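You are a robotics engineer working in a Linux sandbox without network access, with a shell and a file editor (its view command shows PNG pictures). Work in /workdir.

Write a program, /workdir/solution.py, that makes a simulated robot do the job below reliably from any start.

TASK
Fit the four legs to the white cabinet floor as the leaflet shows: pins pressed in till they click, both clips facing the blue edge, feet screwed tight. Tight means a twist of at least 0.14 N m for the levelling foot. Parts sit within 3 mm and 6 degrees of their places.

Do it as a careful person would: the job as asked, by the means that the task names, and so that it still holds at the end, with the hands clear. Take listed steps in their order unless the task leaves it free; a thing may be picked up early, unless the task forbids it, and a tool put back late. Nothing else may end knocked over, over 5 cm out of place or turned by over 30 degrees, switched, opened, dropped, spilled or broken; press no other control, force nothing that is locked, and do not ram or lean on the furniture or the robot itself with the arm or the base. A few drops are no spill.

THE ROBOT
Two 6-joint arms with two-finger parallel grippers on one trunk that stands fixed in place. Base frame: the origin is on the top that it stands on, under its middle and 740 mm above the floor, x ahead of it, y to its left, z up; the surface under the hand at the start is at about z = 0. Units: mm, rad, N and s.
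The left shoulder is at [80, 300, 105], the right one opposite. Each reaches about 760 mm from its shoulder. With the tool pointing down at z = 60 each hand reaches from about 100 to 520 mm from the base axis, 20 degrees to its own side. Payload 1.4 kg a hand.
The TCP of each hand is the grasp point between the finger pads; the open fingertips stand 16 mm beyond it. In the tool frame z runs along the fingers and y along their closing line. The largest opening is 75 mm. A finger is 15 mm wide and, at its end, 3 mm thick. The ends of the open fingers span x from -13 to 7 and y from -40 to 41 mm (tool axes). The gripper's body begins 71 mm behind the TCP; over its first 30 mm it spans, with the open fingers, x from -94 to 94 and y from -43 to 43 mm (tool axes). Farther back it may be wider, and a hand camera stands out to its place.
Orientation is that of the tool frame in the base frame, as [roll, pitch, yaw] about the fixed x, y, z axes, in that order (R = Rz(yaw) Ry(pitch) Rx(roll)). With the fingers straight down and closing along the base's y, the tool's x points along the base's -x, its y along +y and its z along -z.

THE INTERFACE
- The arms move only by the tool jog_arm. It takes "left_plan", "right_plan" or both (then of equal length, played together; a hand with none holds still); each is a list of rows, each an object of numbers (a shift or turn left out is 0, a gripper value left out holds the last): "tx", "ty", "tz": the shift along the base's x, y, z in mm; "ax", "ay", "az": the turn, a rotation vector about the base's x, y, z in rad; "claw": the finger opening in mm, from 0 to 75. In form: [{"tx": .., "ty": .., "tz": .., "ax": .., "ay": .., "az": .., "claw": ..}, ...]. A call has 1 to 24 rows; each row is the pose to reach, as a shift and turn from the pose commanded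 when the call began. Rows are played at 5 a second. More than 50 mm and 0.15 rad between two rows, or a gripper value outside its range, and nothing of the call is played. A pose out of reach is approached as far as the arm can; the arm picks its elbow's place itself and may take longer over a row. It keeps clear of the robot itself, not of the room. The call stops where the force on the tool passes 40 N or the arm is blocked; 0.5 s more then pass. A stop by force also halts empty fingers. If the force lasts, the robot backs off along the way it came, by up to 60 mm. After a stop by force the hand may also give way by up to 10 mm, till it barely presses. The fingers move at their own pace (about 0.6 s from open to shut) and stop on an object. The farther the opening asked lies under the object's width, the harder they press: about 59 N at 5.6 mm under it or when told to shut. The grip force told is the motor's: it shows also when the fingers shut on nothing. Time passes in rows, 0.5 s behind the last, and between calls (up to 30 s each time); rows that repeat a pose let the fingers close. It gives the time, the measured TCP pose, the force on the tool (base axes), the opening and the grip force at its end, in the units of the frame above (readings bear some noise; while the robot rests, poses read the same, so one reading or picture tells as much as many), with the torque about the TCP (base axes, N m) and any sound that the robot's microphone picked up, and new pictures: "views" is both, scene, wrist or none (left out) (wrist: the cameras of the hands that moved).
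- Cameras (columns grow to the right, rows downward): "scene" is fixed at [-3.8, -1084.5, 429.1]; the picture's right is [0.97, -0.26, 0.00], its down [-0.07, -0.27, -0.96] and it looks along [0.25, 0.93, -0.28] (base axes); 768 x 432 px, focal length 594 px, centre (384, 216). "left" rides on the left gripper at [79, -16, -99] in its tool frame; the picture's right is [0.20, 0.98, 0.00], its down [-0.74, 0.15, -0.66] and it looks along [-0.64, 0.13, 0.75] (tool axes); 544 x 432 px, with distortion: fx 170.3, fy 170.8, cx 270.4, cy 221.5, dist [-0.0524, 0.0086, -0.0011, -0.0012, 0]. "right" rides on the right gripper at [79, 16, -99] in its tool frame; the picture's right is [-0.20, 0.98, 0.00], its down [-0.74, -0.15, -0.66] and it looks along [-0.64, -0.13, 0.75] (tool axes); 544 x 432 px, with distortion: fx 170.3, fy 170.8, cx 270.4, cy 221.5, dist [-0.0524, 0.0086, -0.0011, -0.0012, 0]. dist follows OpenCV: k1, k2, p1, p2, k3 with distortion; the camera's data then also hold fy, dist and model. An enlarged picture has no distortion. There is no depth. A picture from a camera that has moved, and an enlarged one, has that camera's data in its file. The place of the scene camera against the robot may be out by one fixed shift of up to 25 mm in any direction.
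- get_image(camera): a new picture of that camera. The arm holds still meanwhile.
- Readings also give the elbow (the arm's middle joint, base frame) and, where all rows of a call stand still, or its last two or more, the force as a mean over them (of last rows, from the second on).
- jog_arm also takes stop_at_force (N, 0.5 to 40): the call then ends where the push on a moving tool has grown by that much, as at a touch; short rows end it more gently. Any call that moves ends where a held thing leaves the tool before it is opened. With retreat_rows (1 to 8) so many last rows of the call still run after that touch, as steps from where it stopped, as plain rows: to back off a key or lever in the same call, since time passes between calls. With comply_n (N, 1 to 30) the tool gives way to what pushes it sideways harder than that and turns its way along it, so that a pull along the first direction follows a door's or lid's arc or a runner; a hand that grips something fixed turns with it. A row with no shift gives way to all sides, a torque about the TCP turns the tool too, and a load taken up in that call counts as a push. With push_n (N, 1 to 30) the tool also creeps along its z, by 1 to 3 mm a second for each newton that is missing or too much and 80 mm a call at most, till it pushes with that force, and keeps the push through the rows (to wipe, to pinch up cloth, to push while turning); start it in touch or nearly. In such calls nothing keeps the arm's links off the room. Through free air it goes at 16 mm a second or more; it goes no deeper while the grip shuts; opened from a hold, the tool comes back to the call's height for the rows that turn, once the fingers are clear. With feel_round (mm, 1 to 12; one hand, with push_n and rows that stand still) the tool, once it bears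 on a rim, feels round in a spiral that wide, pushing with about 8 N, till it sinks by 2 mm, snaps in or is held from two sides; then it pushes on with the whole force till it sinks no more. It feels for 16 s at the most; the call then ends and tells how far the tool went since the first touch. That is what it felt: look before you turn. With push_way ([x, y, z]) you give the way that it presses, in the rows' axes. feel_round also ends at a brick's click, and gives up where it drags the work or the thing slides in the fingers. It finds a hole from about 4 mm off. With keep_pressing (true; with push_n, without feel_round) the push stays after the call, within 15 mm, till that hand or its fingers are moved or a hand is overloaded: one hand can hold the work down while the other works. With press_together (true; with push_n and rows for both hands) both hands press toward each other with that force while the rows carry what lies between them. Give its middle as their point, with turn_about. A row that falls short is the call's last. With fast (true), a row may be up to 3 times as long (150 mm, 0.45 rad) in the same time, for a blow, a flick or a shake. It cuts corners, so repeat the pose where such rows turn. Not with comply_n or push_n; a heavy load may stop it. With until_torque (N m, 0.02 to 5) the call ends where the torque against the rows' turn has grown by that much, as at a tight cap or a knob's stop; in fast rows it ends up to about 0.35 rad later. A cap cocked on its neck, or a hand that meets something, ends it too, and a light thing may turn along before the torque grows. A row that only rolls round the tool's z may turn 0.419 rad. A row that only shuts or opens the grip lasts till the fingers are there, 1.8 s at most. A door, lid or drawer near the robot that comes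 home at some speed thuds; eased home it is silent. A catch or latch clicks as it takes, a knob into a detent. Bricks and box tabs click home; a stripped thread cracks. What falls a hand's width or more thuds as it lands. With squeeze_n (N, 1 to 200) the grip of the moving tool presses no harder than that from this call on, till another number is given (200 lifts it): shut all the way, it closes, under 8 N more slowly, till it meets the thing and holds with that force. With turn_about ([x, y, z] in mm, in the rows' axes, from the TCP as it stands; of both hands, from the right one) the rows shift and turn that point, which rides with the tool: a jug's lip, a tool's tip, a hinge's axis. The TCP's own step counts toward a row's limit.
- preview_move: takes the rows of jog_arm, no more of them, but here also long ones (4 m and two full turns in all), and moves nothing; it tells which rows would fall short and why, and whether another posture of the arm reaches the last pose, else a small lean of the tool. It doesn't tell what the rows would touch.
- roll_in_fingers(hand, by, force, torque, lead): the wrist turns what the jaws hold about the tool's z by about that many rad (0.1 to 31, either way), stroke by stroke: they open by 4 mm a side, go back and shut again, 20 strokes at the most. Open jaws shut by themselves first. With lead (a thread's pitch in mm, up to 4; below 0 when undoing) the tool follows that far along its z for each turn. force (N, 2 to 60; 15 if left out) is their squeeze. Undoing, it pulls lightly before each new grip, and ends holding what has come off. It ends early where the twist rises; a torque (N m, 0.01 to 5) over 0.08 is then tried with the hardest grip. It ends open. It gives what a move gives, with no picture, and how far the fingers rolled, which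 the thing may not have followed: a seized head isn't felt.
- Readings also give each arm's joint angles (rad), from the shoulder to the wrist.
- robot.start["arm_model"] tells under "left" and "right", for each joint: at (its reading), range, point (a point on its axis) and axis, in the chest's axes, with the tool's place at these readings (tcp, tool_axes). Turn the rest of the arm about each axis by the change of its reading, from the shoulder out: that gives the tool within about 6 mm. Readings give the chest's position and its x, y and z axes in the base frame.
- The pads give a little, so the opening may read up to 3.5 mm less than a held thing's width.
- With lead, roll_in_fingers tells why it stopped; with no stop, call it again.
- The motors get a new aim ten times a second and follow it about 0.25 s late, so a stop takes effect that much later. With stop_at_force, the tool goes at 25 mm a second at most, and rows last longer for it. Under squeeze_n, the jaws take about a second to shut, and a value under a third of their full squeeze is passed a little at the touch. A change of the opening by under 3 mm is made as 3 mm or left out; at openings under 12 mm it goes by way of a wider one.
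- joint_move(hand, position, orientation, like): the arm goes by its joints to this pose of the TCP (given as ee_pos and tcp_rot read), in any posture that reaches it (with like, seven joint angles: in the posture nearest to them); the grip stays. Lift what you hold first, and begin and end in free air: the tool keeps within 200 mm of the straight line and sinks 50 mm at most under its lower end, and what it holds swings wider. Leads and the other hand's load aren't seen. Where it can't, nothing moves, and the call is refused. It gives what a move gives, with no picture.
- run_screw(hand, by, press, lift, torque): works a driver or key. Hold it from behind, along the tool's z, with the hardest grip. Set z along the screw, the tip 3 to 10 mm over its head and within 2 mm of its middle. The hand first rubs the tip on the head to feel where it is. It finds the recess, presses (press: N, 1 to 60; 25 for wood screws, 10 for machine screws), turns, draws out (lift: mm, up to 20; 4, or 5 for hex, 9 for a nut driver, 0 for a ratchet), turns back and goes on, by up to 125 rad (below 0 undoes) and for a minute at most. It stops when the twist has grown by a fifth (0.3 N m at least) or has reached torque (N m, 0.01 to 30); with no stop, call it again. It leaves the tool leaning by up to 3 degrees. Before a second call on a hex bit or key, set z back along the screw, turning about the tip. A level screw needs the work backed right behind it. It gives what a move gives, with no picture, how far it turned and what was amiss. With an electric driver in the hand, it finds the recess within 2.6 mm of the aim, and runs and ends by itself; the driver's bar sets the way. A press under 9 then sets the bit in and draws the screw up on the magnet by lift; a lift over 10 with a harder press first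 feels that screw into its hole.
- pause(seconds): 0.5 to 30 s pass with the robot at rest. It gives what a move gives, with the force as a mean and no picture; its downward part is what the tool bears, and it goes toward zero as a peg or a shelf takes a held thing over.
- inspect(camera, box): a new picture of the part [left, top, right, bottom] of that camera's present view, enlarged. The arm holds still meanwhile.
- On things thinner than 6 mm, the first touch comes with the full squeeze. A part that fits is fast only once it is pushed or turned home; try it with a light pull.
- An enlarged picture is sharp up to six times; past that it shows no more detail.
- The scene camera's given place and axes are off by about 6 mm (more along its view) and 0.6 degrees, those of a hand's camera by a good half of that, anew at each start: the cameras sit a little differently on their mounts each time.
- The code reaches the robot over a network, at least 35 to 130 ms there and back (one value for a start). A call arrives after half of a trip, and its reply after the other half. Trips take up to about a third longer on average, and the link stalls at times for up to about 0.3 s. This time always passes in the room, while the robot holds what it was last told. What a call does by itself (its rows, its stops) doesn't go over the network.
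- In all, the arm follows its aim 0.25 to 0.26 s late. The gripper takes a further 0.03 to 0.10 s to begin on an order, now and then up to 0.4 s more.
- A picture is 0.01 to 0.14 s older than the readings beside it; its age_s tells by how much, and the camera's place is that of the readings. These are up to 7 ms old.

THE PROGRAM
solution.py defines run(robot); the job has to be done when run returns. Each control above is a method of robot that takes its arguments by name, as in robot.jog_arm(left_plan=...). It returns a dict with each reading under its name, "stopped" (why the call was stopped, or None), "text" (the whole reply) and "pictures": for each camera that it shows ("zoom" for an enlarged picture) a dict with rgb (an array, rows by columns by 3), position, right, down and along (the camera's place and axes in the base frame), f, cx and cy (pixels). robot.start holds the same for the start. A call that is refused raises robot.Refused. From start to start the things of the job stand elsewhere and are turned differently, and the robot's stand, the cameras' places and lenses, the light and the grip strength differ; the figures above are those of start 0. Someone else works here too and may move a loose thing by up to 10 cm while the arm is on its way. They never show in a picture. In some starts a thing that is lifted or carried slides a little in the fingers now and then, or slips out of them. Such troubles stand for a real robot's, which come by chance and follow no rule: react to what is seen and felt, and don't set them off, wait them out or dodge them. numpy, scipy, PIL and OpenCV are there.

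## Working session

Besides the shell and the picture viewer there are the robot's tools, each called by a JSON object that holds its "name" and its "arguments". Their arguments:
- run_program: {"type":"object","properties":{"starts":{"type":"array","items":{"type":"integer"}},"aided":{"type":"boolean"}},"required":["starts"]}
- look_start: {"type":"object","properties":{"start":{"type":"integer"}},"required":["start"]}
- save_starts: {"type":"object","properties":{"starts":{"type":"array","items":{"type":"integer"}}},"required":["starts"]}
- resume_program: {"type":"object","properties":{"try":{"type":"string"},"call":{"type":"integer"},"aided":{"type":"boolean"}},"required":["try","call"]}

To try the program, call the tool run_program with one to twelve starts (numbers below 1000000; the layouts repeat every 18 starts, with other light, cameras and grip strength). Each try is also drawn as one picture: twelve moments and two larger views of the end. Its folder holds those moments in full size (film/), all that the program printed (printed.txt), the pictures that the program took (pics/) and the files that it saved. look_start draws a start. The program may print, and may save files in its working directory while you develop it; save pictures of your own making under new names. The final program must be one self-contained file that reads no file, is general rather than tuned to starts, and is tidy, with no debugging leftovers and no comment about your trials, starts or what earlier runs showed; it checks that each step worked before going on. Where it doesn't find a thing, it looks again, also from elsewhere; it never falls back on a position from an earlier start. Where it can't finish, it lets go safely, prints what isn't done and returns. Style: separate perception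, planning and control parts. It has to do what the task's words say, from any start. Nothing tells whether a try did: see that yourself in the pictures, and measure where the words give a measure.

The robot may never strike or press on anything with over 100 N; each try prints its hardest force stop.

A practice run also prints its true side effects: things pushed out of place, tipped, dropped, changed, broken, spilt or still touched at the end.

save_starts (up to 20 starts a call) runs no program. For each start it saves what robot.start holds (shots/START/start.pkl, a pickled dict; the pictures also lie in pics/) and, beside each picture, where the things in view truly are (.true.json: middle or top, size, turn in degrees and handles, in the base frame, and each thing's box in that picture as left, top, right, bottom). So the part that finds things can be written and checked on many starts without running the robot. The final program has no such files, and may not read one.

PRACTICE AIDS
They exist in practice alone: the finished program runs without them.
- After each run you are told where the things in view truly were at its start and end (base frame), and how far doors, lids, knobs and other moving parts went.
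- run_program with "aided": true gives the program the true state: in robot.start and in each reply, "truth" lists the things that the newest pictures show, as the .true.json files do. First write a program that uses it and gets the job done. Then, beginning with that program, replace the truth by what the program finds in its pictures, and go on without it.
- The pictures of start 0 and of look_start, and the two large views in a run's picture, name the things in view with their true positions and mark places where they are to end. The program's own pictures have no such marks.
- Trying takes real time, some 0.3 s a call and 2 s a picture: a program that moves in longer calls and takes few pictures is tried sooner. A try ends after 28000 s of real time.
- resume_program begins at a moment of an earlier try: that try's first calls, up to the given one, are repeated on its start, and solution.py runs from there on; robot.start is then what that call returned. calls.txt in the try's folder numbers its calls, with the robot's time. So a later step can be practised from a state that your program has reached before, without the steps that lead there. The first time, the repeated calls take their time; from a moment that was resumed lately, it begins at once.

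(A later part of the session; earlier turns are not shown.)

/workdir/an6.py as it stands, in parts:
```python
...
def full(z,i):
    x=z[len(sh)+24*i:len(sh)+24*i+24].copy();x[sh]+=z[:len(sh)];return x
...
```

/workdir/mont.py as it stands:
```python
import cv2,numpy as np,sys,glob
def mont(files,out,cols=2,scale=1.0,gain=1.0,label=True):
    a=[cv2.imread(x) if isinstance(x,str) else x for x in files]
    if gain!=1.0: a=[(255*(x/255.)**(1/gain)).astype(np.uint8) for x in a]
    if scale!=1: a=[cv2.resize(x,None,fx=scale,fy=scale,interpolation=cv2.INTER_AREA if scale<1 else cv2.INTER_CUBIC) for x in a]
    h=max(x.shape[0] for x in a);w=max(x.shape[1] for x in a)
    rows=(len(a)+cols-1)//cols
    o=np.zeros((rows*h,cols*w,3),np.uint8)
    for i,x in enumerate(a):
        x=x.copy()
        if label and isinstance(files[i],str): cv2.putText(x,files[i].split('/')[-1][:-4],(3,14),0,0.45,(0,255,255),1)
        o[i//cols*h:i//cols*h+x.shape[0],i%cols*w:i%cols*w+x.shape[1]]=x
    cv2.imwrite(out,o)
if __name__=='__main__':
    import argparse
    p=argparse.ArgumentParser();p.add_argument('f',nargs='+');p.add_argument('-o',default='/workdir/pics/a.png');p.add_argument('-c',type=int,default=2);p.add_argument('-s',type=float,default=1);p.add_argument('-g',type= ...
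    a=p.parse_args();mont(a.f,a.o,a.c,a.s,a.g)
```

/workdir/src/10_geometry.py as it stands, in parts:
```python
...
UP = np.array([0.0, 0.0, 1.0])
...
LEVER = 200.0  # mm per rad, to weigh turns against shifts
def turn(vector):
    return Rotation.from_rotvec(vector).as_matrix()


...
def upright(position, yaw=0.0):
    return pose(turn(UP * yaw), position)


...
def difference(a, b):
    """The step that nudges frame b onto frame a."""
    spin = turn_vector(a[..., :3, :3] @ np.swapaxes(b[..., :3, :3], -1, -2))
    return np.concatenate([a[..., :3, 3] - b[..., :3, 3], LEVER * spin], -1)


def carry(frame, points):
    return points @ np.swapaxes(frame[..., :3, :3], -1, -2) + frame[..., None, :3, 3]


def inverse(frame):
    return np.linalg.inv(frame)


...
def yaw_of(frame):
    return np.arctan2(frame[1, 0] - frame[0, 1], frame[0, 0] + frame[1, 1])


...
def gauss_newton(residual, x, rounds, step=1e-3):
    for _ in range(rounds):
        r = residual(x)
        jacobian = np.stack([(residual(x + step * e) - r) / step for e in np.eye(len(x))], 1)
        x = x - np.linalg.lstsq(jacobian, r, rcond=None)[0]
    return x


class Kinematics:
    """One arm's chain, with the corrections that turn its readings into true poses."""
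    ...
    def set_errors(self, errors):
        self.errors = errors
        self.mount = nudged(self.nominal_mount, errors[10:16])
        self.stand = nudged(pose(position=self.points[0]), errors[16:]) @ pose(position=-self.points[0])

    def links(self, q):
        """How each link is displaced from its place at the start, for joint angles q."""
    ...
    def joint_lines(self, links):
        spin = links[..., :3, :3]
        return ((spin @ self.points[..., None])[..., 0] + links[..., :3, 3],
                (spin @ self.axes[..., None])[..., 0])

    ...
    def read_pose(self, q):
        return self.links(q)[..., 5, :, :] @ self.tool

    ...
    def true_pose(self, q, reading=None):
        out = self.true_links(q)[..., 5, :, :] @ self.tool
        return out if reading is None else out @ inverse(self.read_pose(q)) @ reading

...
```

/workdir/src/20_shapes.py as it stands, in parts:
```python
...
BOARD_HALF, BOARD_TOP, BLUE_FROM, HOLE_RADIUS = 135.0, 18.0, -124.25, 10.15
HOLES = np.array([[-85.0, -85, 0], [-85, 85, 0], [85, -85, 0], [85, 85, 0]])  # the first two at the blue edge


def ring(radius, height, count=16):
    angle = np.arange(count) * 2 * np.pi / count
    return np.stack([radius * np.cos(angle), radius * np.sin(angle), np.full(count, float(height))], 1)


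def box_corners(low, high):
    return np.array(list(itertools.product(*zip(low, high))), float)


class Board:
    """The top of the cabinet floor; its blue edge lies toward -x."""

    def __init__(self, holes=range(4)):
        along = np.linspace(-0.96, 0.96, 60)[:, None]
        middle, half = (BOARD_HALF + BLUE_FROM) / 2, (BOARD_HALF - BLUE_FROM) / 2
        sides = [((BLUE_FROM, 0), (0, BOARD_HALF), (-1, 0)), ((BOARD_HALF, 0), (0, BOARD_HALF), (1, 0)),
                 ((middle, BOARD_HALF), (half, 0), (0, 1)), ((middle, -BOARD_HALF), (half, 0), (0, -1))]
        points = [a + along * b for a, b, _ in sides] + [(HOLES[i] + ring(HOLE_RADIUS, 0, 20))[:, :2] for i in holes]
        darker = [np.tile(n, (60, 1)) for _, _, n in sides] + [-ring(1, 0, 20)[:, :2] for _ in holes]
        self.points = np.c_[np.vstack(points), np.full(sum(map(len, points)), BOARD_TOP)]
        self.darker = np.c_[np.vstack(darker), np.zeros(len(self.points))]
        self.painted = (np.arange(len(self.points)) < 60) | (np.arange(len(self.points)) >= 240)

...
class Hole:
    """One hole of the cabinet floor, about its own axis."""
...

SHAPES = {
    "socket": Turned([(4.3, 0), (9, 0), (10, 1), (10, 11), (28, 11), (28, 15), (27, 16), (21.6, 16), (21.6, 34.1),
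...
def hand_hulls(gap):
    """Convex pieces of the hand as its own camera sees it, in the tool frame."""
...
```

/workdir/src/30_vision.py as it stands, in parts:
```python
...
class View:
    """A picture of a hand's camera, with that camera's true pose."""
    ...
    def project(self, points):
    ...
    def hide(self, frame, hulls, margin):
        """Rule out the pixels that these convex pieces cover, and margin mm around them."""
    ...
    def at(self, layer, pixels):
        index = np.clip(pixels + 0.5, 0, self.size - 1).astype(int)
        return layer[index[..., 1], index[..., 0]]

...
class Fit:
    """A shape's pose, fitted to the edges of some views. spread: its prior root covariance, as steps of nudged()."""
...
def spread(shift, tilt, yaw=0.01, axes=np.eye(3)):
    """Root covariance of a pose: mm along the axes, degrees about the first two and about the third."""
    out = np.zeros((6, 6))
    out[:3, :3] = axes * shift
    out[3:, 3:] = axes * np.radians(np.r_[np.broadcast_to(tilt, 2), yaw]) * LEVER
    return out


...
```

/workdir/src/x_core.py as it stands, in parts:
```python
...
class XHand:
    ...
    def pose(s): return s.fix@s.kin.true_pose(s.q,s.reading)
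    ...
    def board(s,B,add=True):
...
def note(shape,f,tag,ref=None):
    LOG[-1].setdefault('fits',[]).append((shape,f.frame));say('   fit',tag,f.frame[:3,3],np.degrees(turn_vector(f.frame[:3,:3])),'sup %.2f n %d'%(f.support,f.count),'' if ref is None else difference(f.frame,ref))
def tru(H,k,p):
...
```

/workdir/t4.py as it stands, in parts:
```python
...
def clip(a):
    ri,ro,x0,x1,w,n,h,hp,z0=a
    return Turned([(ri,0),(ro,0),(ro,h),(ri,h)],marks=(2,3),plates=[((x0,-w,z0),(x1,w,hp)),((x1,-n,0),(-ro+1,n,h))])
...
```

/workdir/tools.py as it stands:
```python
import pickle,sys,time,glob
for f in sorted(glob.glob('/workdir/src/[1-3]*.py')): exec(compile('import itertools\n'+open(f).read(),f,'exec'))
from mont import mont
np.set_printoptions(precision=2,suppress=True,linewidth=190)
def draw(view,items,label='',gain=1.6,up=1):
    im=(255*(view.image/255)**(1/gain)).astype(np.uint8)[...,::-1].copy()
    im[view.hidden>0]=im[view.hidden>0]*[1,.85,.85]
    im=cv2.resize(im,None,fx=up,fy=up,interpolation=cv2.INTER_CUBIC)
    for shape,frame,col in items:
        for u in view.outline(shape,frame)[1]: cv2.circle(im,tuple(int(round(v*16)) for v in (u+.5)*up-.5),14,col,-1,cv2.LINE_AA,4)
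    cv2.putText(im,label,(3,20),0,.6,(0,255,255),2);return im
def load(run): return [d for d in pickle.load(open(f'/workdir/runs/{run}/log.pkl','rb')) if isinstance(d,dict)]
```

View /workdir/pics/a.png

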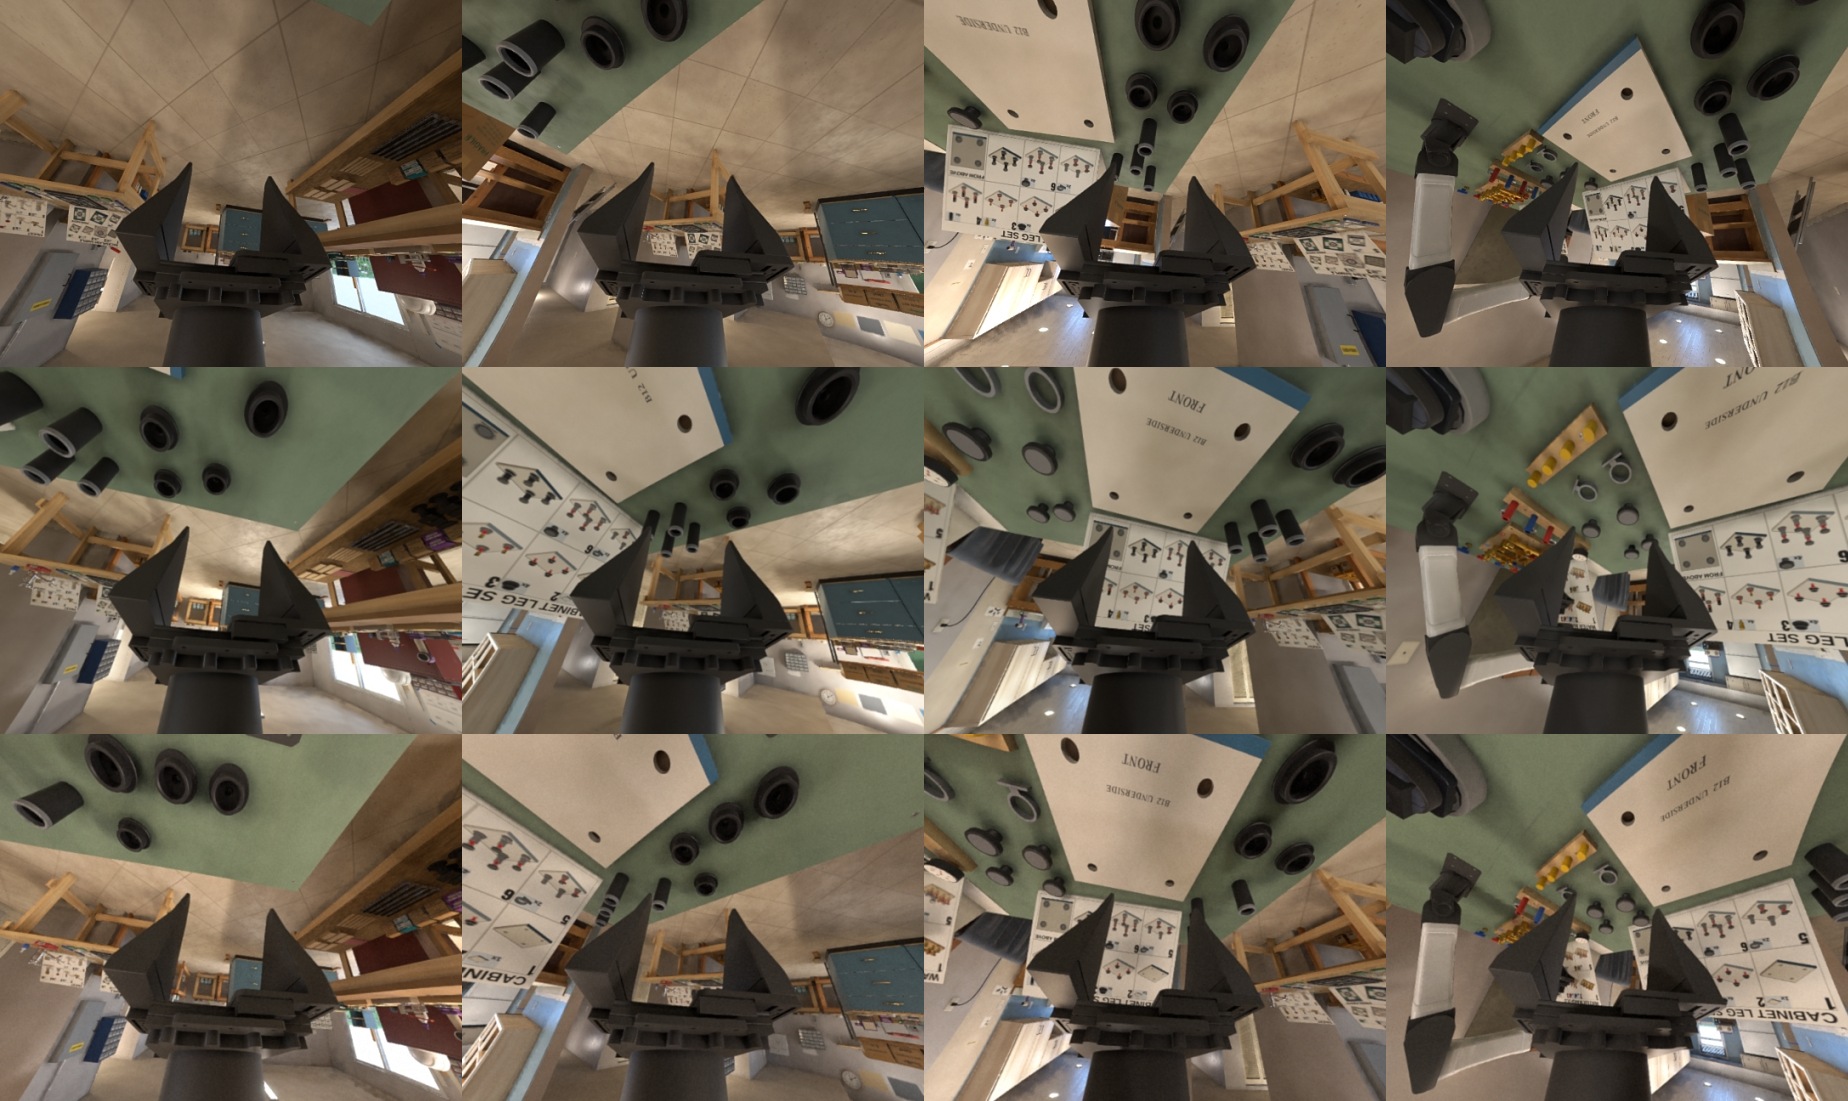

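```bash
cd /workdir; cat > an9.py <<'E'
from tools import *
import re
D=pickle.load(open('runs/020_start17/prev.pkl','rb'));s0=pickle.load(open('shots/17/start.pkl','rb'));k=Kinematics(s0,'left')
A=np.array([d[0] for d in D]);Q=np.array([d[1] for d in D]);bad=np.array(['short' in d[2] for d in D])
L=k.links(Q);p,a=k.joint_lines(L);T=k.read_pose(Q)
def seg(x,u,v):
    t=np.clip(((x-u)*(v-u)).sum(-1)/((v-u)**2).sum(-1),0,1);return np.linalg.norm(x-u-t[...,None]*(v-u),axis=-1)
from scipy.optimize import differential_evolution
def clear(x):
    cam=carry(T,np.array([[x[0],x[1],x[2]]]))[:,0]
    d1=seg(cam,p[:,1],p[:,2])-x[3]
    d2=seg(cam,p[:,0]*[1,1,0],p[:,0]*[1,1,0]+UP*x[4])-x[5]
    H=carry(T,np.array([[0,-35,10],[0,35,10],[-60,-45,-60],[-60,45,-60],[0,-45,-70],[0,45,-70],[-44,0,-150]]))
    d3=seg(H,p[:,None,1],p[:,None,2]).min(1)-x[6]
    d4=seg(H,p[:,None,0]*[1,1,0],p[:,None,0]*[1,1,0]+UP*x[4]).min(1)-x[7]
    return np.stack([d1,d2,d3,d4],1)
def cost(x):
    c=clear(x).min(1);return np.where(bad,np.clip(c+2,0,30),np.clip(2-c,0,30)).sum()
r=differential_evolution(cost,[(50,100),(-30,10),(-130,-80),(0,90),(40,130),(0,90),(0,90),(0,90)],seed=1,maxiter=150,tol=1e-3);print(r.x,r.fun)
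c=clear(r.x);m=c.min(1);print('bad but clear',np.sort(m[bad])[-12:],'ok but close',np.sort(m[~bad])[:12]);print(np.bincount(c.argmin(1)[bad]))
for i in np.where(bad&(m>3))[0]: print(A[i],np.degrees(Q[i]),c[i],re.findall(r'short by [\d.]+ mm and [\d.]+',D[i][2]))
E
python3 an9.py
```

```text
[  79.34  -21.46 -127.93   66.94   42.72   24.96   54.18   90.  ] 52.68140771280145
bad but clear [-2.56 -2.55 -2.46 -1.39 -1.38 -0.74 -0.69  1.13  1.43  1.61  4.34  6.68] ok but close [-5.1  -5.09 -3.93 -0.93  1.38  1.98  1.99  2.    2.1   2.24  2.47  2.48]
[49  0 17 37]
[  3.02 125.2   66.72  74.43  23.65] [  8.96 -34.88 141.04  72.31 113.62  86.09] [ 94.19 177.24   9.34   6.68] ['short by 4.0 mm and 0.035']
[  0.02 130.52 105.12 -30.12  26.2 ] [ -9.37 -45.41 136.99  67.43  73.72 -36.5 ] [  4.34 125.27  39.94  45.36] ['short by 5.0 mm and 0.017']
```

```bash
cd /workdir
cat > an10.py <<'E'
from tools import *
import json
def feat(im):
    l=np.log(im+4.);return np.stack([l[...,1]-l[...,0],l[...,1]-l[...,2],l.mean(-1)],-1)
for i in range(18):
    s=pickle.load(open(f'shots/{i}/start.pkl','rb'));out=f'{i:2d}'
    for c in ('left','right'):
        f=feat(cv2.GaussianBlur(s['pictures'][c]['rgb'].astype(np.float32),None,1))
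        g=f[:230][(f[:230,:,0]>.04)&(f[:230,:,1]>.1)&(f[:230,:,2]>3.5)]
        out+=f' | {c} green {len(g):6d} {np.median(g,0)} {np.percentile(g,[5,95],0)[:,0]} grip {np.median(f[380:420,240:320].reshape(-1,3),0)}'
        if c=='left':
            w=f[:150][(f[:150,:,2]>np.median(g[:,2])+.3)];out+=f' bright {np.median(w,0)}'
    print(out)
E
python3 an10.py
```

```text
 0 | left green  24608 [0.06 0.24 4.11] [0.04 0.09] grip [-0.07  0.08  3.59] bright [-0.1   0.16  5.  ] | right green  23981 [0.05 0.28 4.32] [0.04 0.06] grip [-0.1   0.16  3.45]
 1 | left green  33250 [0.06 0.26 4.43] [0.04 0.08] grip [-0.09  0.09  3.63] bright [-0.11  0.16  4.98] | right green  18410 [0.05 0.26 4.63] [0.04 0.06] grip [-0.11  0.1   3.43]
 2 | left green  45040 [0.07 0.25 4.55] [0.05 0.1 ] grip [-0.03  0.08  3.7 ] bright [-0.07  0.14  4.94] | right green    395 [0.04 0.29 4.51] [0.04 0.06] grip [-0.11  0.14  3.42]
 3 | left green  43313 [0.06 0.24 4.76] [0.04 0.08] grip [-0.07  0.1   4.06] bright [-0.1   0.16  5.17] | right green  40778 [0.07 0.24 4.63] [0.05 0.1 ] grip [-0.05  0.09  3.87]
 4 | left green   7604 [0.05 0.28 4.21] [0.04 0.06] grip [-0.09  0.12  3.66] bright [-0.13  0.18  4.81] | right green   6436 [0.05 0.34 4.7 ] [0.04 0.06] grip [-0.1   0.22  3.5 ]
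 5 | left green  20614 [0.05 0.27 4.44] [0.04 0.08] grip [-0.07  0.12  3.88] bright [-0.11  0.18  5.21] | right green  41572 [0.05 0.27 4.59] [0.04 0.06] grip [-0.09  0.15  3.59]
 6 | left green  25271 [0.05 0.29 4.48] [0.04 0.07] grip [-0.09  0.16  3.63] bright [-0.12  0.21  4.87] | right green  28157 [0.06 0.26 4.69] [0.04 0.09] grip [-0.07  0.14  3.58]
 7 | left green  27297 [0.05 0.25 4.45] [0.04 0.06] grip [-0.1   0.09  3.88] bright [-0.16  0.23  4.85] | right green  44186 [0.08 0.24 4.63] [0.05 0.1 ] grip [-0.05  0.1   3.59]
 8 | left green    265 [0.05 0.23 3.92] [0.04 0.06] grip [-0.12  0.07  3.94] bright [-0.14  0.16  4.98] | right green   6460 [0.05 0.26 4.86] [0.04 0.06] grip [-0.09  0.09  3.68]
 9 | left green   8761 [0.05 0.26 4.54] [0.04 0.08] grip [-0.09  0.1   3.79] bright [-0.15  0.21  4.91] | right green  60774 [0.1  0.26 4.45] [0.07 0.13] grip [-0.03  0.13  3.19]
10 | left green   3730 [0.05 0.28 4.36] [0.04 0.07] grip [-0.11  0.16  3.58] bright [-0.13  0.2   4.9 ] | right green   6707 [0.05 0.28 4.9 ] [0.04 0.06] grip [-0.09  0.12  3.76]
11 | left green  25954 [0.06 0.26 4.34] [0.04 0.08] grip [-0.04  0.09  3.63] bright [-0.11  0.18  4.79] | right green      2 [0.04 0.11 3.99] [0.04 0.04] grip [-0.14  0.16  3.37]
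12 | left green  10402 [0.04 0.26 4.58] [0.04 0.06] grip [-0.1   0.08  3.96] bright [-0.16  0.22  4.97] | right green  15172 [0.05 0.24 4.73] [0.04 0.06] grip [-0.11  0.11  3.75]
13 | left green  40079 [0.08 0.26 4.39] [0.05 0.13] grip [0.01 0.05 3.99] bright [-0.07  0.17  5.2 ] | right green  55995 [0.07 0.29 4.49] [0.04 0.09] grip [-0.05  0.13  3.44]
14 | left green  21223 [0.05 0.27 4.45] [0.04 0.07] grip [-0.08  0.1   3.81] bright [-0.15  0.22  4.84] | right green  11829 [0.05 0.26 4.62] [0.04 0.06] grip [-0.08  0.09  3.51]
15 | left green   2575 [0.04 0.29 4.48] [0.04 0.06] grip [-0.12  0.13  4.01] bright [-0.18  0.26  4.9 ] | right green  21567 [0.05 0.26 4.7 ] [0.04 0.06] grip [-0.11  0.16  3.67]
16 | left green  14204 [0.05 0.24 4.24] [0.04 0.07] grip [-0.06  0.05  3.58] bright [-0.13  0.19  4.87] | right green    497 [0.04 0.22 3.99] [0.04 0.05] grip [-0.1   0.09  3.4 ]
17 | left green  44577 [0.06 0.25 4.48] [0.05 0.08] grip [-0.05  0.08  3.94] bright [-0.09  0.16  5.01] | right green  19802 [0.05 0.25 4.74] [0.04 0.06] grip [-0.09  0.1   3.6 ]
```

```bash
cd /workdir; cat > src/35_survey.py <<'E'


def colour_classes(image):
    """What each pixel of a wide picture looks like; the grey gripper at its lower edge gives the white balance."""
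    light = np.log(cv2.GaussianBlur(image, None, 0.7) + 4)
    tint = np.stack([light[..., 1] - light[..., 0], light[..., 1] - light[..., 2]], -1)
    rows, columns = image.shape[:2]
    tint -= np.median(tint[-rows // 8:, columns * 4 // 9:columns * 5 // 9].reshape(-1, 2), 0)
    cool, warm, light = tint[..., 0], tint[..., 1], light.mean(-1)
    green = (cool > 0.06) & (warm > 0.04) & (warm < 0.45)
    light -= np.percentile(light[green], 60) if green.sum() > 2000 else np.median(light)
    plain = (np.abs(cool) < 0.16) & (np.abs(warm) < 0.25)
    return np.select([(warm > 0.85) & (cool > -0.35), (cool > 0.2) & (warm < 0), green & (light > -0.85),
                      light < -0.55, plain & (light > 0.25), plain],
                     [YELLOW, BLUE, GREEN, DARK, WHITE, GREY], OTHER).astype(np.uint8)


def likeness(views, patches, frames):
    """How well the colours seen agree with a thing's patches (0 to 1), for each of the frames."""
    total = np.ones(len(frames))
    for points, colours in patches:
        agree, seen = 0.0, 0.0
        for view in views:
            pixels = view.project(carry(frames, points))
            shows = view.shows(pixels, 1)
            agree = agree + (shows & (view.at(view.colours, pixels) & colours > 0)).mean(-1)
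            seen = seen + shows.mean(-1)
        total *= agree / (seen + 0.15)
    return total ** (1 / len(patches))


def table_grid(low, high, step, yaws=(0.0,), height=0.0):
    x, y, yaw = (a.ravel() for a in np.meshgrid(np.arange(low[0], high[0] + 0.1, step),
                                                np.arange(low[1], high[1] + 0.1, step), yaws))
    return pose(turn(yaw[:, None] * UP), np.c_[x, y, np.full(len(x), height)])


def likeliest(views, patches, frames):
    scores = np.concatenate([likeness(views, patches, frames[i:i + 4000]) for i in range(0, len(frames), 4000)])
    return frames[scores.argmax()], scores.max()


def find_board(view, near=None):
    """The cabinet floor in one wide picture, sought all over the table unless it is known to be near a pose."""
    reaches = (8, 5, 3, 2, 2)
    if near is None:
        eye, reaches = view.camera[:2, 3], (25, 15) + reaches
        near, score = likeliest([view], BOARD.patches, table_grid(eye - 480, eye + 480, 24, np.arange(24) * np.pi / 12))
        if score < 0.4:
            return None
        yaws = yaw_of(near) + np.radians(np.arange(-9, 10, 3))
        near, _ = likeliest([view], BOARD.patches, table_grid(near[:2, 3] - 24, near[:2, 3] + 24, 6, yaws))
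    fit = Fit(BOARD, [view], near, spread(25, 4, 5), reaches=reaches)
    return fit if fit.support > 0.6 and fit.count > 90 and fit.doubt.max() < 2.5 else None


def sighting(view, fit):
    """A fit of the floor as evidence on the arm: its pose in the camera, and a weight for steps away from it."""
    lever = np.eye(6)
    lever[:3, 3:] = np.cross(fit.frame[:3, 3] - view.camera[:3, 3], np.eye(3)) / LEVER
    covariance = np.linalg.inv(fit.information + 1e-4 * np.eye(6)) + 0.4 ** 2 * lever @ lever.T
    return view.q, view.reading, inverse(view.camera) @ fit.frame, np.linalg.inv(np.linalg.cholesky(covariance))


def calibrate(kinematics, sightings, board, board_known):
    """Fit the arm's errors to its sightings of the floor. Returns the floor's pose and the worst misfit."""
    q, readings, seen, weights = map(np.array, zip(*sightings))
    count = len(kinematics.errors)

    def residual(x):
        kinematics.set_errors(x[:count])
        placed = upright([x[-3], x[-2], 0], x[-1] / LEVER)
        miss = difference(kinematics.true_pose(q, readings) @ kinematics.mount @ seen, placed)
        return np.r_[(weights @ miss[..., None]).ravel(), (x[:count] - kinematics.EXPECTED) / kinematics.SPREAD,
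                     (x[count:] - first[count:]) * (10.0 if board_known else 1e-3)]

    first = np.r_[kinematics.errors, board[:2, 3], yaw_of(board) * LEVER]
    best = gauss_newton(residual, first, 4)
    misfit = np.abs(residual(best)[:6 * len(q)]).max()
    return upright([best[-3], best[-2], 0], best[-1] / LEVER), misfit
E
python3 - <<'E'
s=open('/workdir/src/20_shapes.py').read()
s=s.replace('''HOLES = np.array([[-85.0, -85, 0], [-85, 85, 0], [85, -85, 0], [85, 85, 0]])  # the first two at the blue edge
''','''HOLES = np.array([[-85.0, -85, 0], [-85, 85, 0], [85, -85, 0], [85, 85, 0]])  # the first two at the blue edge
GREEN, WHITE, GREY, DARK, BLUE, YELLOW, OTHER = (1 << bit for bit in range(7))
''')
s=s.replace('''def box_corners(low, high):''','''def lattice(*lines):
    return np.array(list(itertools.product(*map(np.atleast_1d, lines))), float)


def box_corners(low, high):''').replace("return np.array(list(itertools.product(*zip(low, high))), float)","return lattice(*zip(low, high))")
s=s.replace('''    def __init__(self, holes=range(4)):
''','''    patches = [(lattice((-112, 0, 120), (-120, 0, 120), BOARD_TOP), WHITE),
               (lattice(-131, np.linspace(-120, 120, 5), 14), BLUE),
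               (np.vstack([lattice((-160, 165), (-80, 80), 0), lattice((-80, 80), (-160, 160), 0)]), GREEN | DARK)]
    hulls = [box_corners((-BOARD_HALF - 2, -BOARD_HALF, 0), (BOARD_HALF, BOARD_HALF, BOARD_TOP))]

    def __init__(self):
''').replace("[(HOLES[i] + ring(HOLE_RADIUS, 0, 20))[:, :2] for i in holes]","[(hole + ring(HOLE_RADIUS, 0, 20))[:, :2] for hole in HOLES]").replace("for _ in holes]","for _ in HOLES]")
s=s.replace('SHAPES = {','BOARD, HOLE = Board(), Hole()\nSHAPES = {')
open('/workdir/src/20_shapes.py','w').write(s)
E
cat > t6.py <<'E'
from tools import *
def views(run,side):
    s0=pickle.load(open(f"shots/{int(run.split('start')[1])%18}/start.pkl",'rb'));k=Kinematics(s0,side);V=[]
    for d in load(run):
        if d['side']==side:
            v=View(d['pic'],None);v.q=d['q'];v.reading=d['reading'];v.tag=d['tag'];repose(k,v);v.hide(v.hand,hand_hulls(d['gap']),1);v.colours=colour_classes(v.image);V.append(v)
    return k,V
def repose(k,v): v.hand=k.true_pose(v.q,v.reading);v.camera=v.hand@k.mount
PAL=np.zeros((256,3),np.uint8)
for c,b in ((GREEN,(0,160,0)),(WHITE,(255,255,255)),(GREY,(140,140,140)),(DARK,(0,0,0)),(BLUE,(255,0,0)),(YELLOW,(0,255,255)),(OTHER,(60,60,200))): PAL[c]=b
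if __name__=='__main__':
  ims=[];out={}
  for run in ('020_start16','020_start17','020_start12'):
    st=pickle.load(open(f'runs/{run}/state.pkl','rb'));B=None
    for side in ('left','right'):
        k,V=views(run,side);S=[];known=B is not None
        for v in V:
            t=time.time();repose(k,v);f=find_board(v,B if S else None)
            if f:
                S.append(sighting(v,f));B,m=calibrate(k,S,B if B is not None else f.frame,known)
            print(run,side,v.tag,'%.1fs'%(time.time()-t),f and ('sup %.2f n %d'%(f.support,f.count),f.doubt.max().round(2),difference(f.frame,B),difference(B,st['B']),m.round(1)))
        for v in V: repose(k,v)
        out[run,side]=(k.errors,B)
        if side=='left': ims+=[PAL[v.colours]*(1-.5*v.hidden[...,None]) for v in V[1:4]]+[draw(V[5],[(BOARD,B,(0,0,255))])]
  pickle.dump(out,open('cal2.pkl','wb'));mont([i.astype(np.uint8) for i in ims],'pics/a.png',4,.8)
E
python3 t6.py
```

```text
020_start16 left survey 0.4s None
020_start16 left survey 0.4s None
020_start16 left survey 0.3s None
020_start16 left survey 0.6s ('sup 1.00 n 257', np.float64(0.53), array([-13.83,  18.38, -15.48,   9.05,   6.39,  -0.32]), array([13.04, -3.13,  0.  ,  0.  ,  0.  , -4.46]), np.float64(0.2))
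020_start16 left cal 0.1s ('sup 1.00 n 282', np.float64(0.38), array([-3.15, -1.  ,  1.06, -1.09,  0.92, -4.69]), array([16.55, -0.99,  0.  ,  0.  ,  0.  ,  0.12]), np.float64(0.6))
020_start16 left cal 0.1s ('sup 1.00 n 272', np.float64(0.4), array([-0.05,  3.69, -0.41,  0.73,  0.38,  0.  ]), array([14.44, -1.4 ,  0.  ,  0.  ,  0.  ,  0.06]), np.float64(0.6))
020_start16 left cal 0.1s ('sup 1.00 n 271', np.float64(0.4), array([-1.01, -2.1 , -0.12, -1.2 ,  0.3 , -1.  ]), array([13.88, -1.59,  0.  ,  0.  ,  0.  ,  0.04]), np.float64(1.3))
020_start16 left cal 0.1s ('sup 1.00 n 231', np.float64(0.38), array([ 0.71,  0.75,  0.18,  0.66, -0.24, -0.4 ]), array([14.04, -1.6 ,  0.  ,  0.  ,  0.  ,  1.26]), np.float64(1.4))
020_start16 left cal 0.1s ('sup 1.00 n 212', np.float64(0.48), array([-0.02,  0.47, -0.02,  0.34,  0.18,  0.47]), array([14.  , -1.37,  0.  ,  0.  ,  0.  ,  1.31]), np.float64(1.6))
020_start16 right survey 0.2s None
020_start16 right survey 0.2s None
020_start16 right cal 0.3s ('sup 1.00 n 284', np.float64(0.41), array([ -7.86, -25.86, -11.2 , -16.35,   7.08,   7.  ]), array([14.  , -1.37,  0.  ,  0.  ,  0.  ,  1.31]), np.float64(0.1))
020_start16 right cal 0.1s ('sup 1.00 n 236', np.float64(0.37), array([0.92, 2.94, 0.58, 0.93, 0.93, 0.3 ]), array([14.  , -1.37,  0.  ,  0.  ,  0.  ,  1.31]), np.float64(0.4))
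020_start16 right cal 0.1s ('sup 1.00 n 281', np.float64(0.41), array([ 1.6 , -1.62,  0.44, -0.34, -0.4 , -1.24]), array([14.  , -1.37,  0.  ,  0.  ,  0.  ,  1.31]), np.float64(1.6))
020_start16 right cal 0.1s ('sup 1.00 n 225', np.float64(0.38), array([ 0.98, -1.08, -0.53, -1.06, -0.79,  0.11]), array([14.  , -1.37,  0.  ,  0.  ,  0.  ,  1.31]), np.float64(1.7))
020_start16 right cal 0.1s ('sup 1.00 n 242', np.float64(0.55), array([ 0.83, -1.92, -0.07,  0.12, -0.05, -0.93]), array([14.  , -1.37,  0.  ,  0.  ,  0.  ,  1.3 ]), np.float64(1.6))
020_start17 left survey 0.2s None
020_start17 left survey 0.2s None
020_start17 left survey 0.3s ('sup 1.00 n 270', np.float64(0.5), array([-5.36,  9.74, -3.24,  5.43,  2.77, -0.93]), array([ 1.2 , -4.68,  0.  ,  0.  ,  0.  , -3.99]), np.float64(0.1))
020_start17 left survey 0.1s ('sup 1.00 n 208', np.float64(0.78), array([ 0.41, -2.06, -0.85, -1.45,  0.25, -0.53]), array([ 0.33, -4.05,  0.  ,  0.  ,  0.  , -3.59]), np.float64(0.8))
020_start17 left cal 0.1s ('sup 1.00 n 251', np.float64(0.42), array([ 0.15,  0.6 , -0.17,  0.3 ,  0.06,  0.81]), array([ 0.31, -4.26,  0.  ,  0.  ,  0.  , -3.86]), np.float64(0.8))
020_start17 left cal 0.1s ('sup 1.00 n 208', np.float64(0.44), array([-0.53, -0.35,  0.14,  0.27,  1.35, -0.06]), array([ 0.48, -3.21,  0.  ,  0.  ,  0.  , -3.12]), np.float64(1.1))
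020_start17 left cal 0.1s ('sup 0.99 n 278', np.float64(0.38), array([-0.07, -0.62,  0.22, -0.31, -0.43, -0.89]), array([ 0.49, -3.25,  0.  ,  0.  ,  0.  , -3.14]), np.float64(1.6))
020_start17 left cal 0.1s ('sup 1.00 n 219', np.float64(0.38), array([-0.15,  0.56, -0.21, -0.05,  0.49,  0.62]), array([ 0.48, -3.2 ,  0.  ,  0.  ,  0.  , -3.01]), np.float64(1.6))
020_start17 left cal 0.1s ('sup 1.00 n 201', np.float64(0.52), array([-1.4 , -0.79,  0.44,  0.26,  0.53,  0.01]), array([ 0.46, -3.22,  0.  ,  0.  ,  0.  , -2.63]), np.float64(1.9))
020_start12 left survey 0.3s None
020_start12 left survey 0.3s None
020_start12 left survey 0.4s ('sup 1.00 n 268', np.float64(0.48), array([14.24,  9.78,  5.51,  5.56, -7.25, -0.8 ]), array([-10.77,  -0.45,   0.  ,   0.  ,   0.  ,   7.11]), np.float64(0.1))
020_start12 left survey 0.2s ('sup 1.00 n 246', np.float64(0.51), array([-3.78,  4.75,  0.95, -0.35, -0.63, 10.4 ]), array([-13.07,  -2.73,   0.  ,   0.  ,   0.  ,  -3.21]), np.float64(0.4))
020_start12 left cal 0.2s ('sup 1.00 n 275', np.float64(0.43), array([-0.09, -1.68,  0.22, -0.7 , -0.05, -1.05]), array([-12.89,  -0.64,   0.  ,   0.  ,   0.  ,  -1.33]), np.float64(1.0))
020_start12 left cal 0.1s ('sup 1.00 n 199', np.float64(0.48), array([-1.01, -1.58,  0.42,  0.06,  0.73,  2.25]), array([-12.62,  -2.49,   0.  ,   0.  ,   0.  ,  -2.96]), np.float64(1.3))
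020_start12 left cal 0.2s ('sup 1.00 n 239', np.float64(0.56), array([ 0.86,  1.03,  0.28,  0.43, -0.32, -0.05]), array([-12.78,  -3.34,   0.  ,   0.  ,   0.  ,  -3.94]), np.float64(1.8))
020_start12 left cal 0.2s ('sup 1.00 n 206', np.float64(0.39), array([-0.49,  1.23, -0.08, -0.13,  0.25,  0.9 ]), array([-12.93,  -3.34,   0.  ,   0.  ,   0.  ,  -3.7 ]), np.float64(2.0))
020_start12 left cal 0.2s ('sup 1.00 n 275', np.float64(0.38), array([-0.79,  0.01,  0.24, -0.13,  0.61,  0.46]), array([-12.92,  -3.26,   0.  ,   0.  ,   0.  ,  -3.44]), np.float64(2.3))
```

View /workdir/pics/a.png

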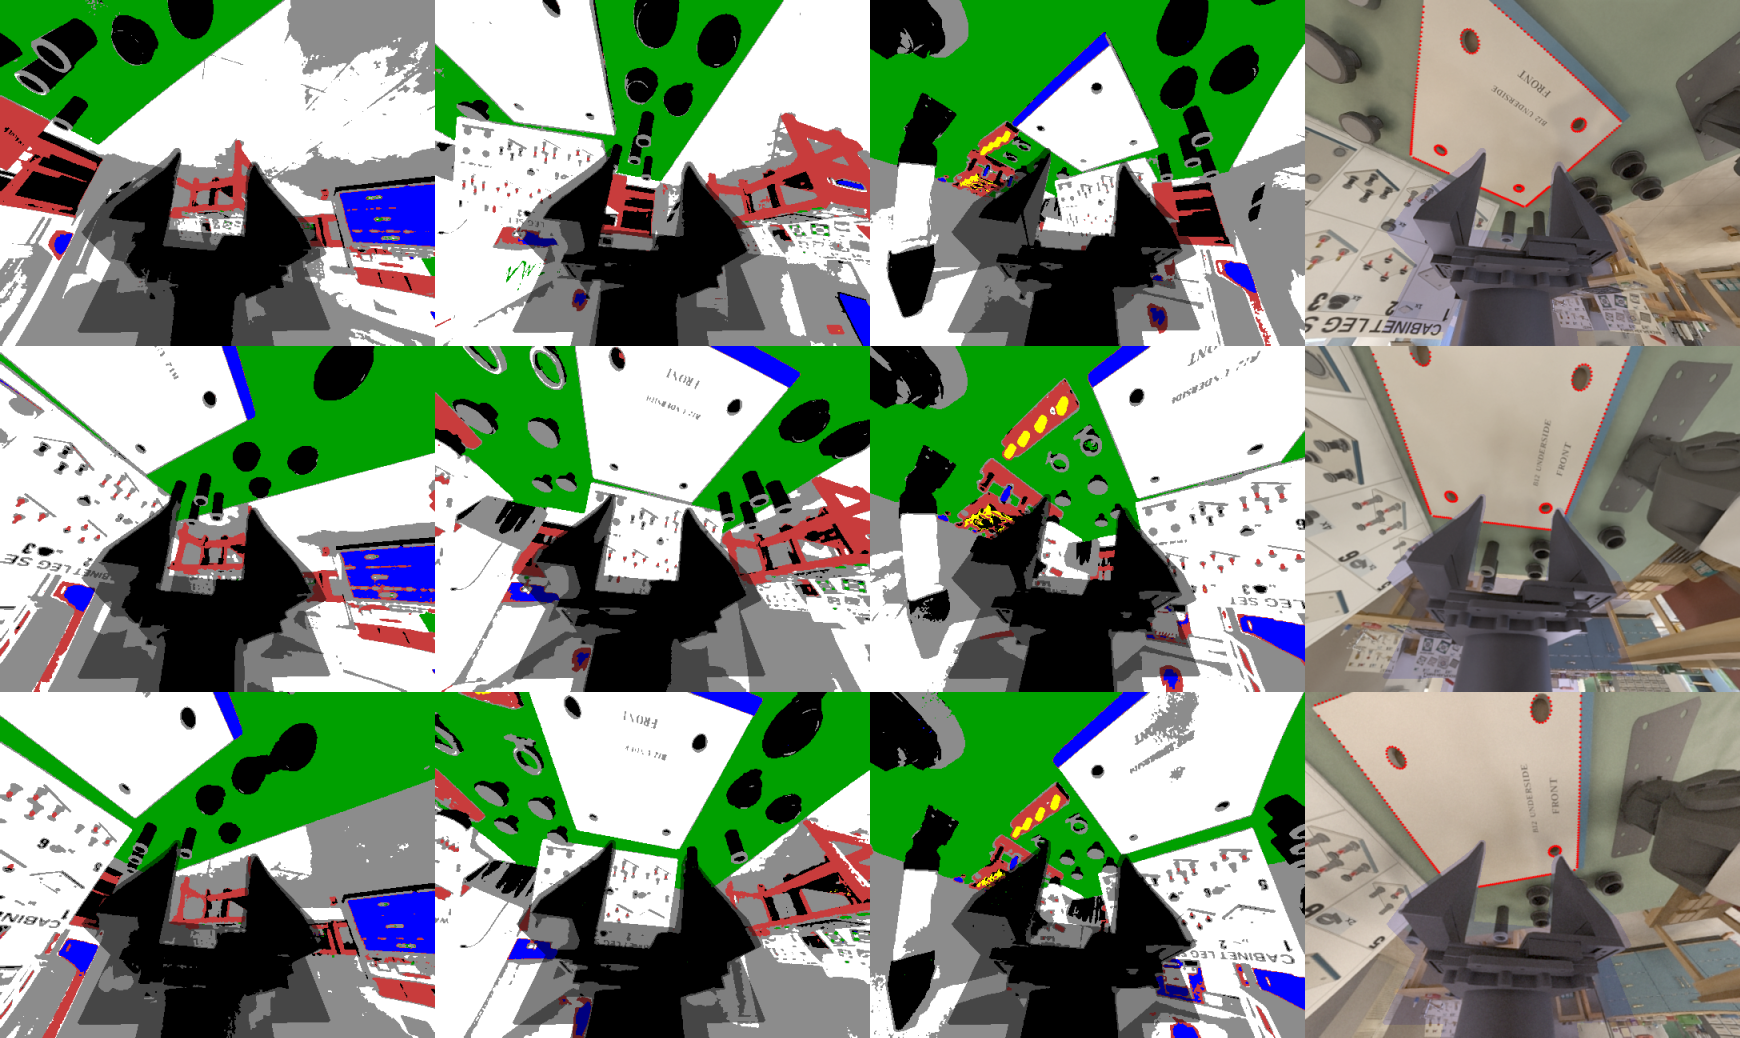

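```bash
cd /workdir; cat > t7.py <<'E'
from t6 import *
CAL=pickle.load(open('cal2.pkl','rb'))
def allviews(run):
    V=[]
    for side in ('left','right'):
        if (run,side) in CAL and len(views(run,side)[1]):
            k,W=views(run,side);k.set_errors(CAL[run,side][0]);B=CAL[run,side][1]
            for v in W: repose(k,v)
            V+=W
    return V,B
class Leaf:
    def __init__(s,w=205,h=260,lean=29):
        up=np.array([np.sin(np.radians(lean)),0,np.cos(np.radians(lean))]);t=np.linspace(.03,.97,50)[:,None];y=np.array([0,1.,0])
        s.p=np.vstack([y*w*(2*t-1),y*w+up*h*t,-y*w+up*h*t,y*w*(2*t-1)+up*h]);s.t=np.repeat([y,up,up,y],50,0)
    def contours(s,eye): return s.p,s.t,0*s.p
if __name__=='__main__':
  ims=[];ims2=[]
  for run,lx,ly in (('020_start16',490,-5),('020_start17',440,245),('020_start12',490,195)):
    V,B=allviews(run);xs=np.arange(-100,750,2.);ys=np.arange(-400,820,2.);P=lattice(xs,ys,0);green=np.zeros(len(P));seen=np.zeros(len(P))
    for v in V:
        u=v.project(P);sh=v.shows(u,1)&((P-v.camera[:3,3])@v.camera[:3,2]>0.3*np.linalg.norm(P-v.camera[:3,3],axis=1));seen+=sh;green+=sh&(v.at(v.colours,u)==GREEN)
    im=np.zeros((len(P),3),np.uint8);im[seen>0]=(90,90,160);im[green>0]=(0,120,0);im[green>1]=(0,180,0);im=im.reshape(len(xs),len(ys),3).copy()
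    for x in range(-100,750,100): im[(x+100)//2,::4]=255
    for y in range(-400,820,100): im[::4,(y+400)//2]=255
    ims.append(im[::-1,::-1].copy())
    d=difference(B,pickle.load(open(f'runs/{run}/state.pkl','rb'))['B']);L=upright([lx+d[0],ly+d[1],0],d[5]/LEVER)
    best=[]
    f=Fit(Leaf(),V,L,spread([15,15,1],[.3,3],3),reaches=(10,6,4,3,2));print(run,d,difference(f.frame,L),f.support,f.count)
    for w in (200,203,206,209,212):
        print(w,[int(Fit(Leaf(w,h),V,f.frame,spread([15,15,1],[.3,3],3),reaches=(3,2,2)).count) for h in (250,255,260,265,270,275)])
    ims2.append(draw(V[2 if run!='020_start17' else 3],[(Leaf(),f.frame,(0,0,255))]))
  mont(ims+ims2,'pics/a.png',3,1)
E
python3 t7.py
```

```text
020_start16 [14.   -1.37  0.    0.    0.    1.3 ] [ 2.35 -9.86  4.18 -3.19  5.98  6.58] 0.41739108032618577 542.6084044240415
200 [673, 650, 652, 621, 629, 658]
203 [566, 555, 549, 551, 580, 579]
206 [576, 570, 554, 553, 582, 581]
209 [572, 575, 564, 570, 579, 601]
212 [598, 583, 574, 575, 610, 609]
020_start17 [ 0.46 -3.22  0.    0.    0.   -2.63] [-2.82  8.98  0.26  0.02  0.69 -7.5 ] 0.4778309459479263 355.9840547312051
200 [302, 298, 315, 288, 320, 325]
203 [368, 348, 342, 346, 351, 366]
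206 [343, 351, 337, 332, 347, 367]
209 [361, 340, 339, 338, 354, 355]
212 [360, 334, 323, 334, 323, 348]
020_start12 [-12.92  -3.26   0.     0.     0.    -3.44] [-2.53  1.79  5.51 -1.56 -4.41  2.7 ] 0.6615245624854686 415.4374252408743
200 [414, 393, 394, 407, 409, 405]
203 [419, 409, 394, 403, 410, 417]
206 [449, 439, 437, 447, 441, 440]
209 [483, 462, 462, 464, 460, 472]
212 [345, 360, 332, 337, 343, 338]
```

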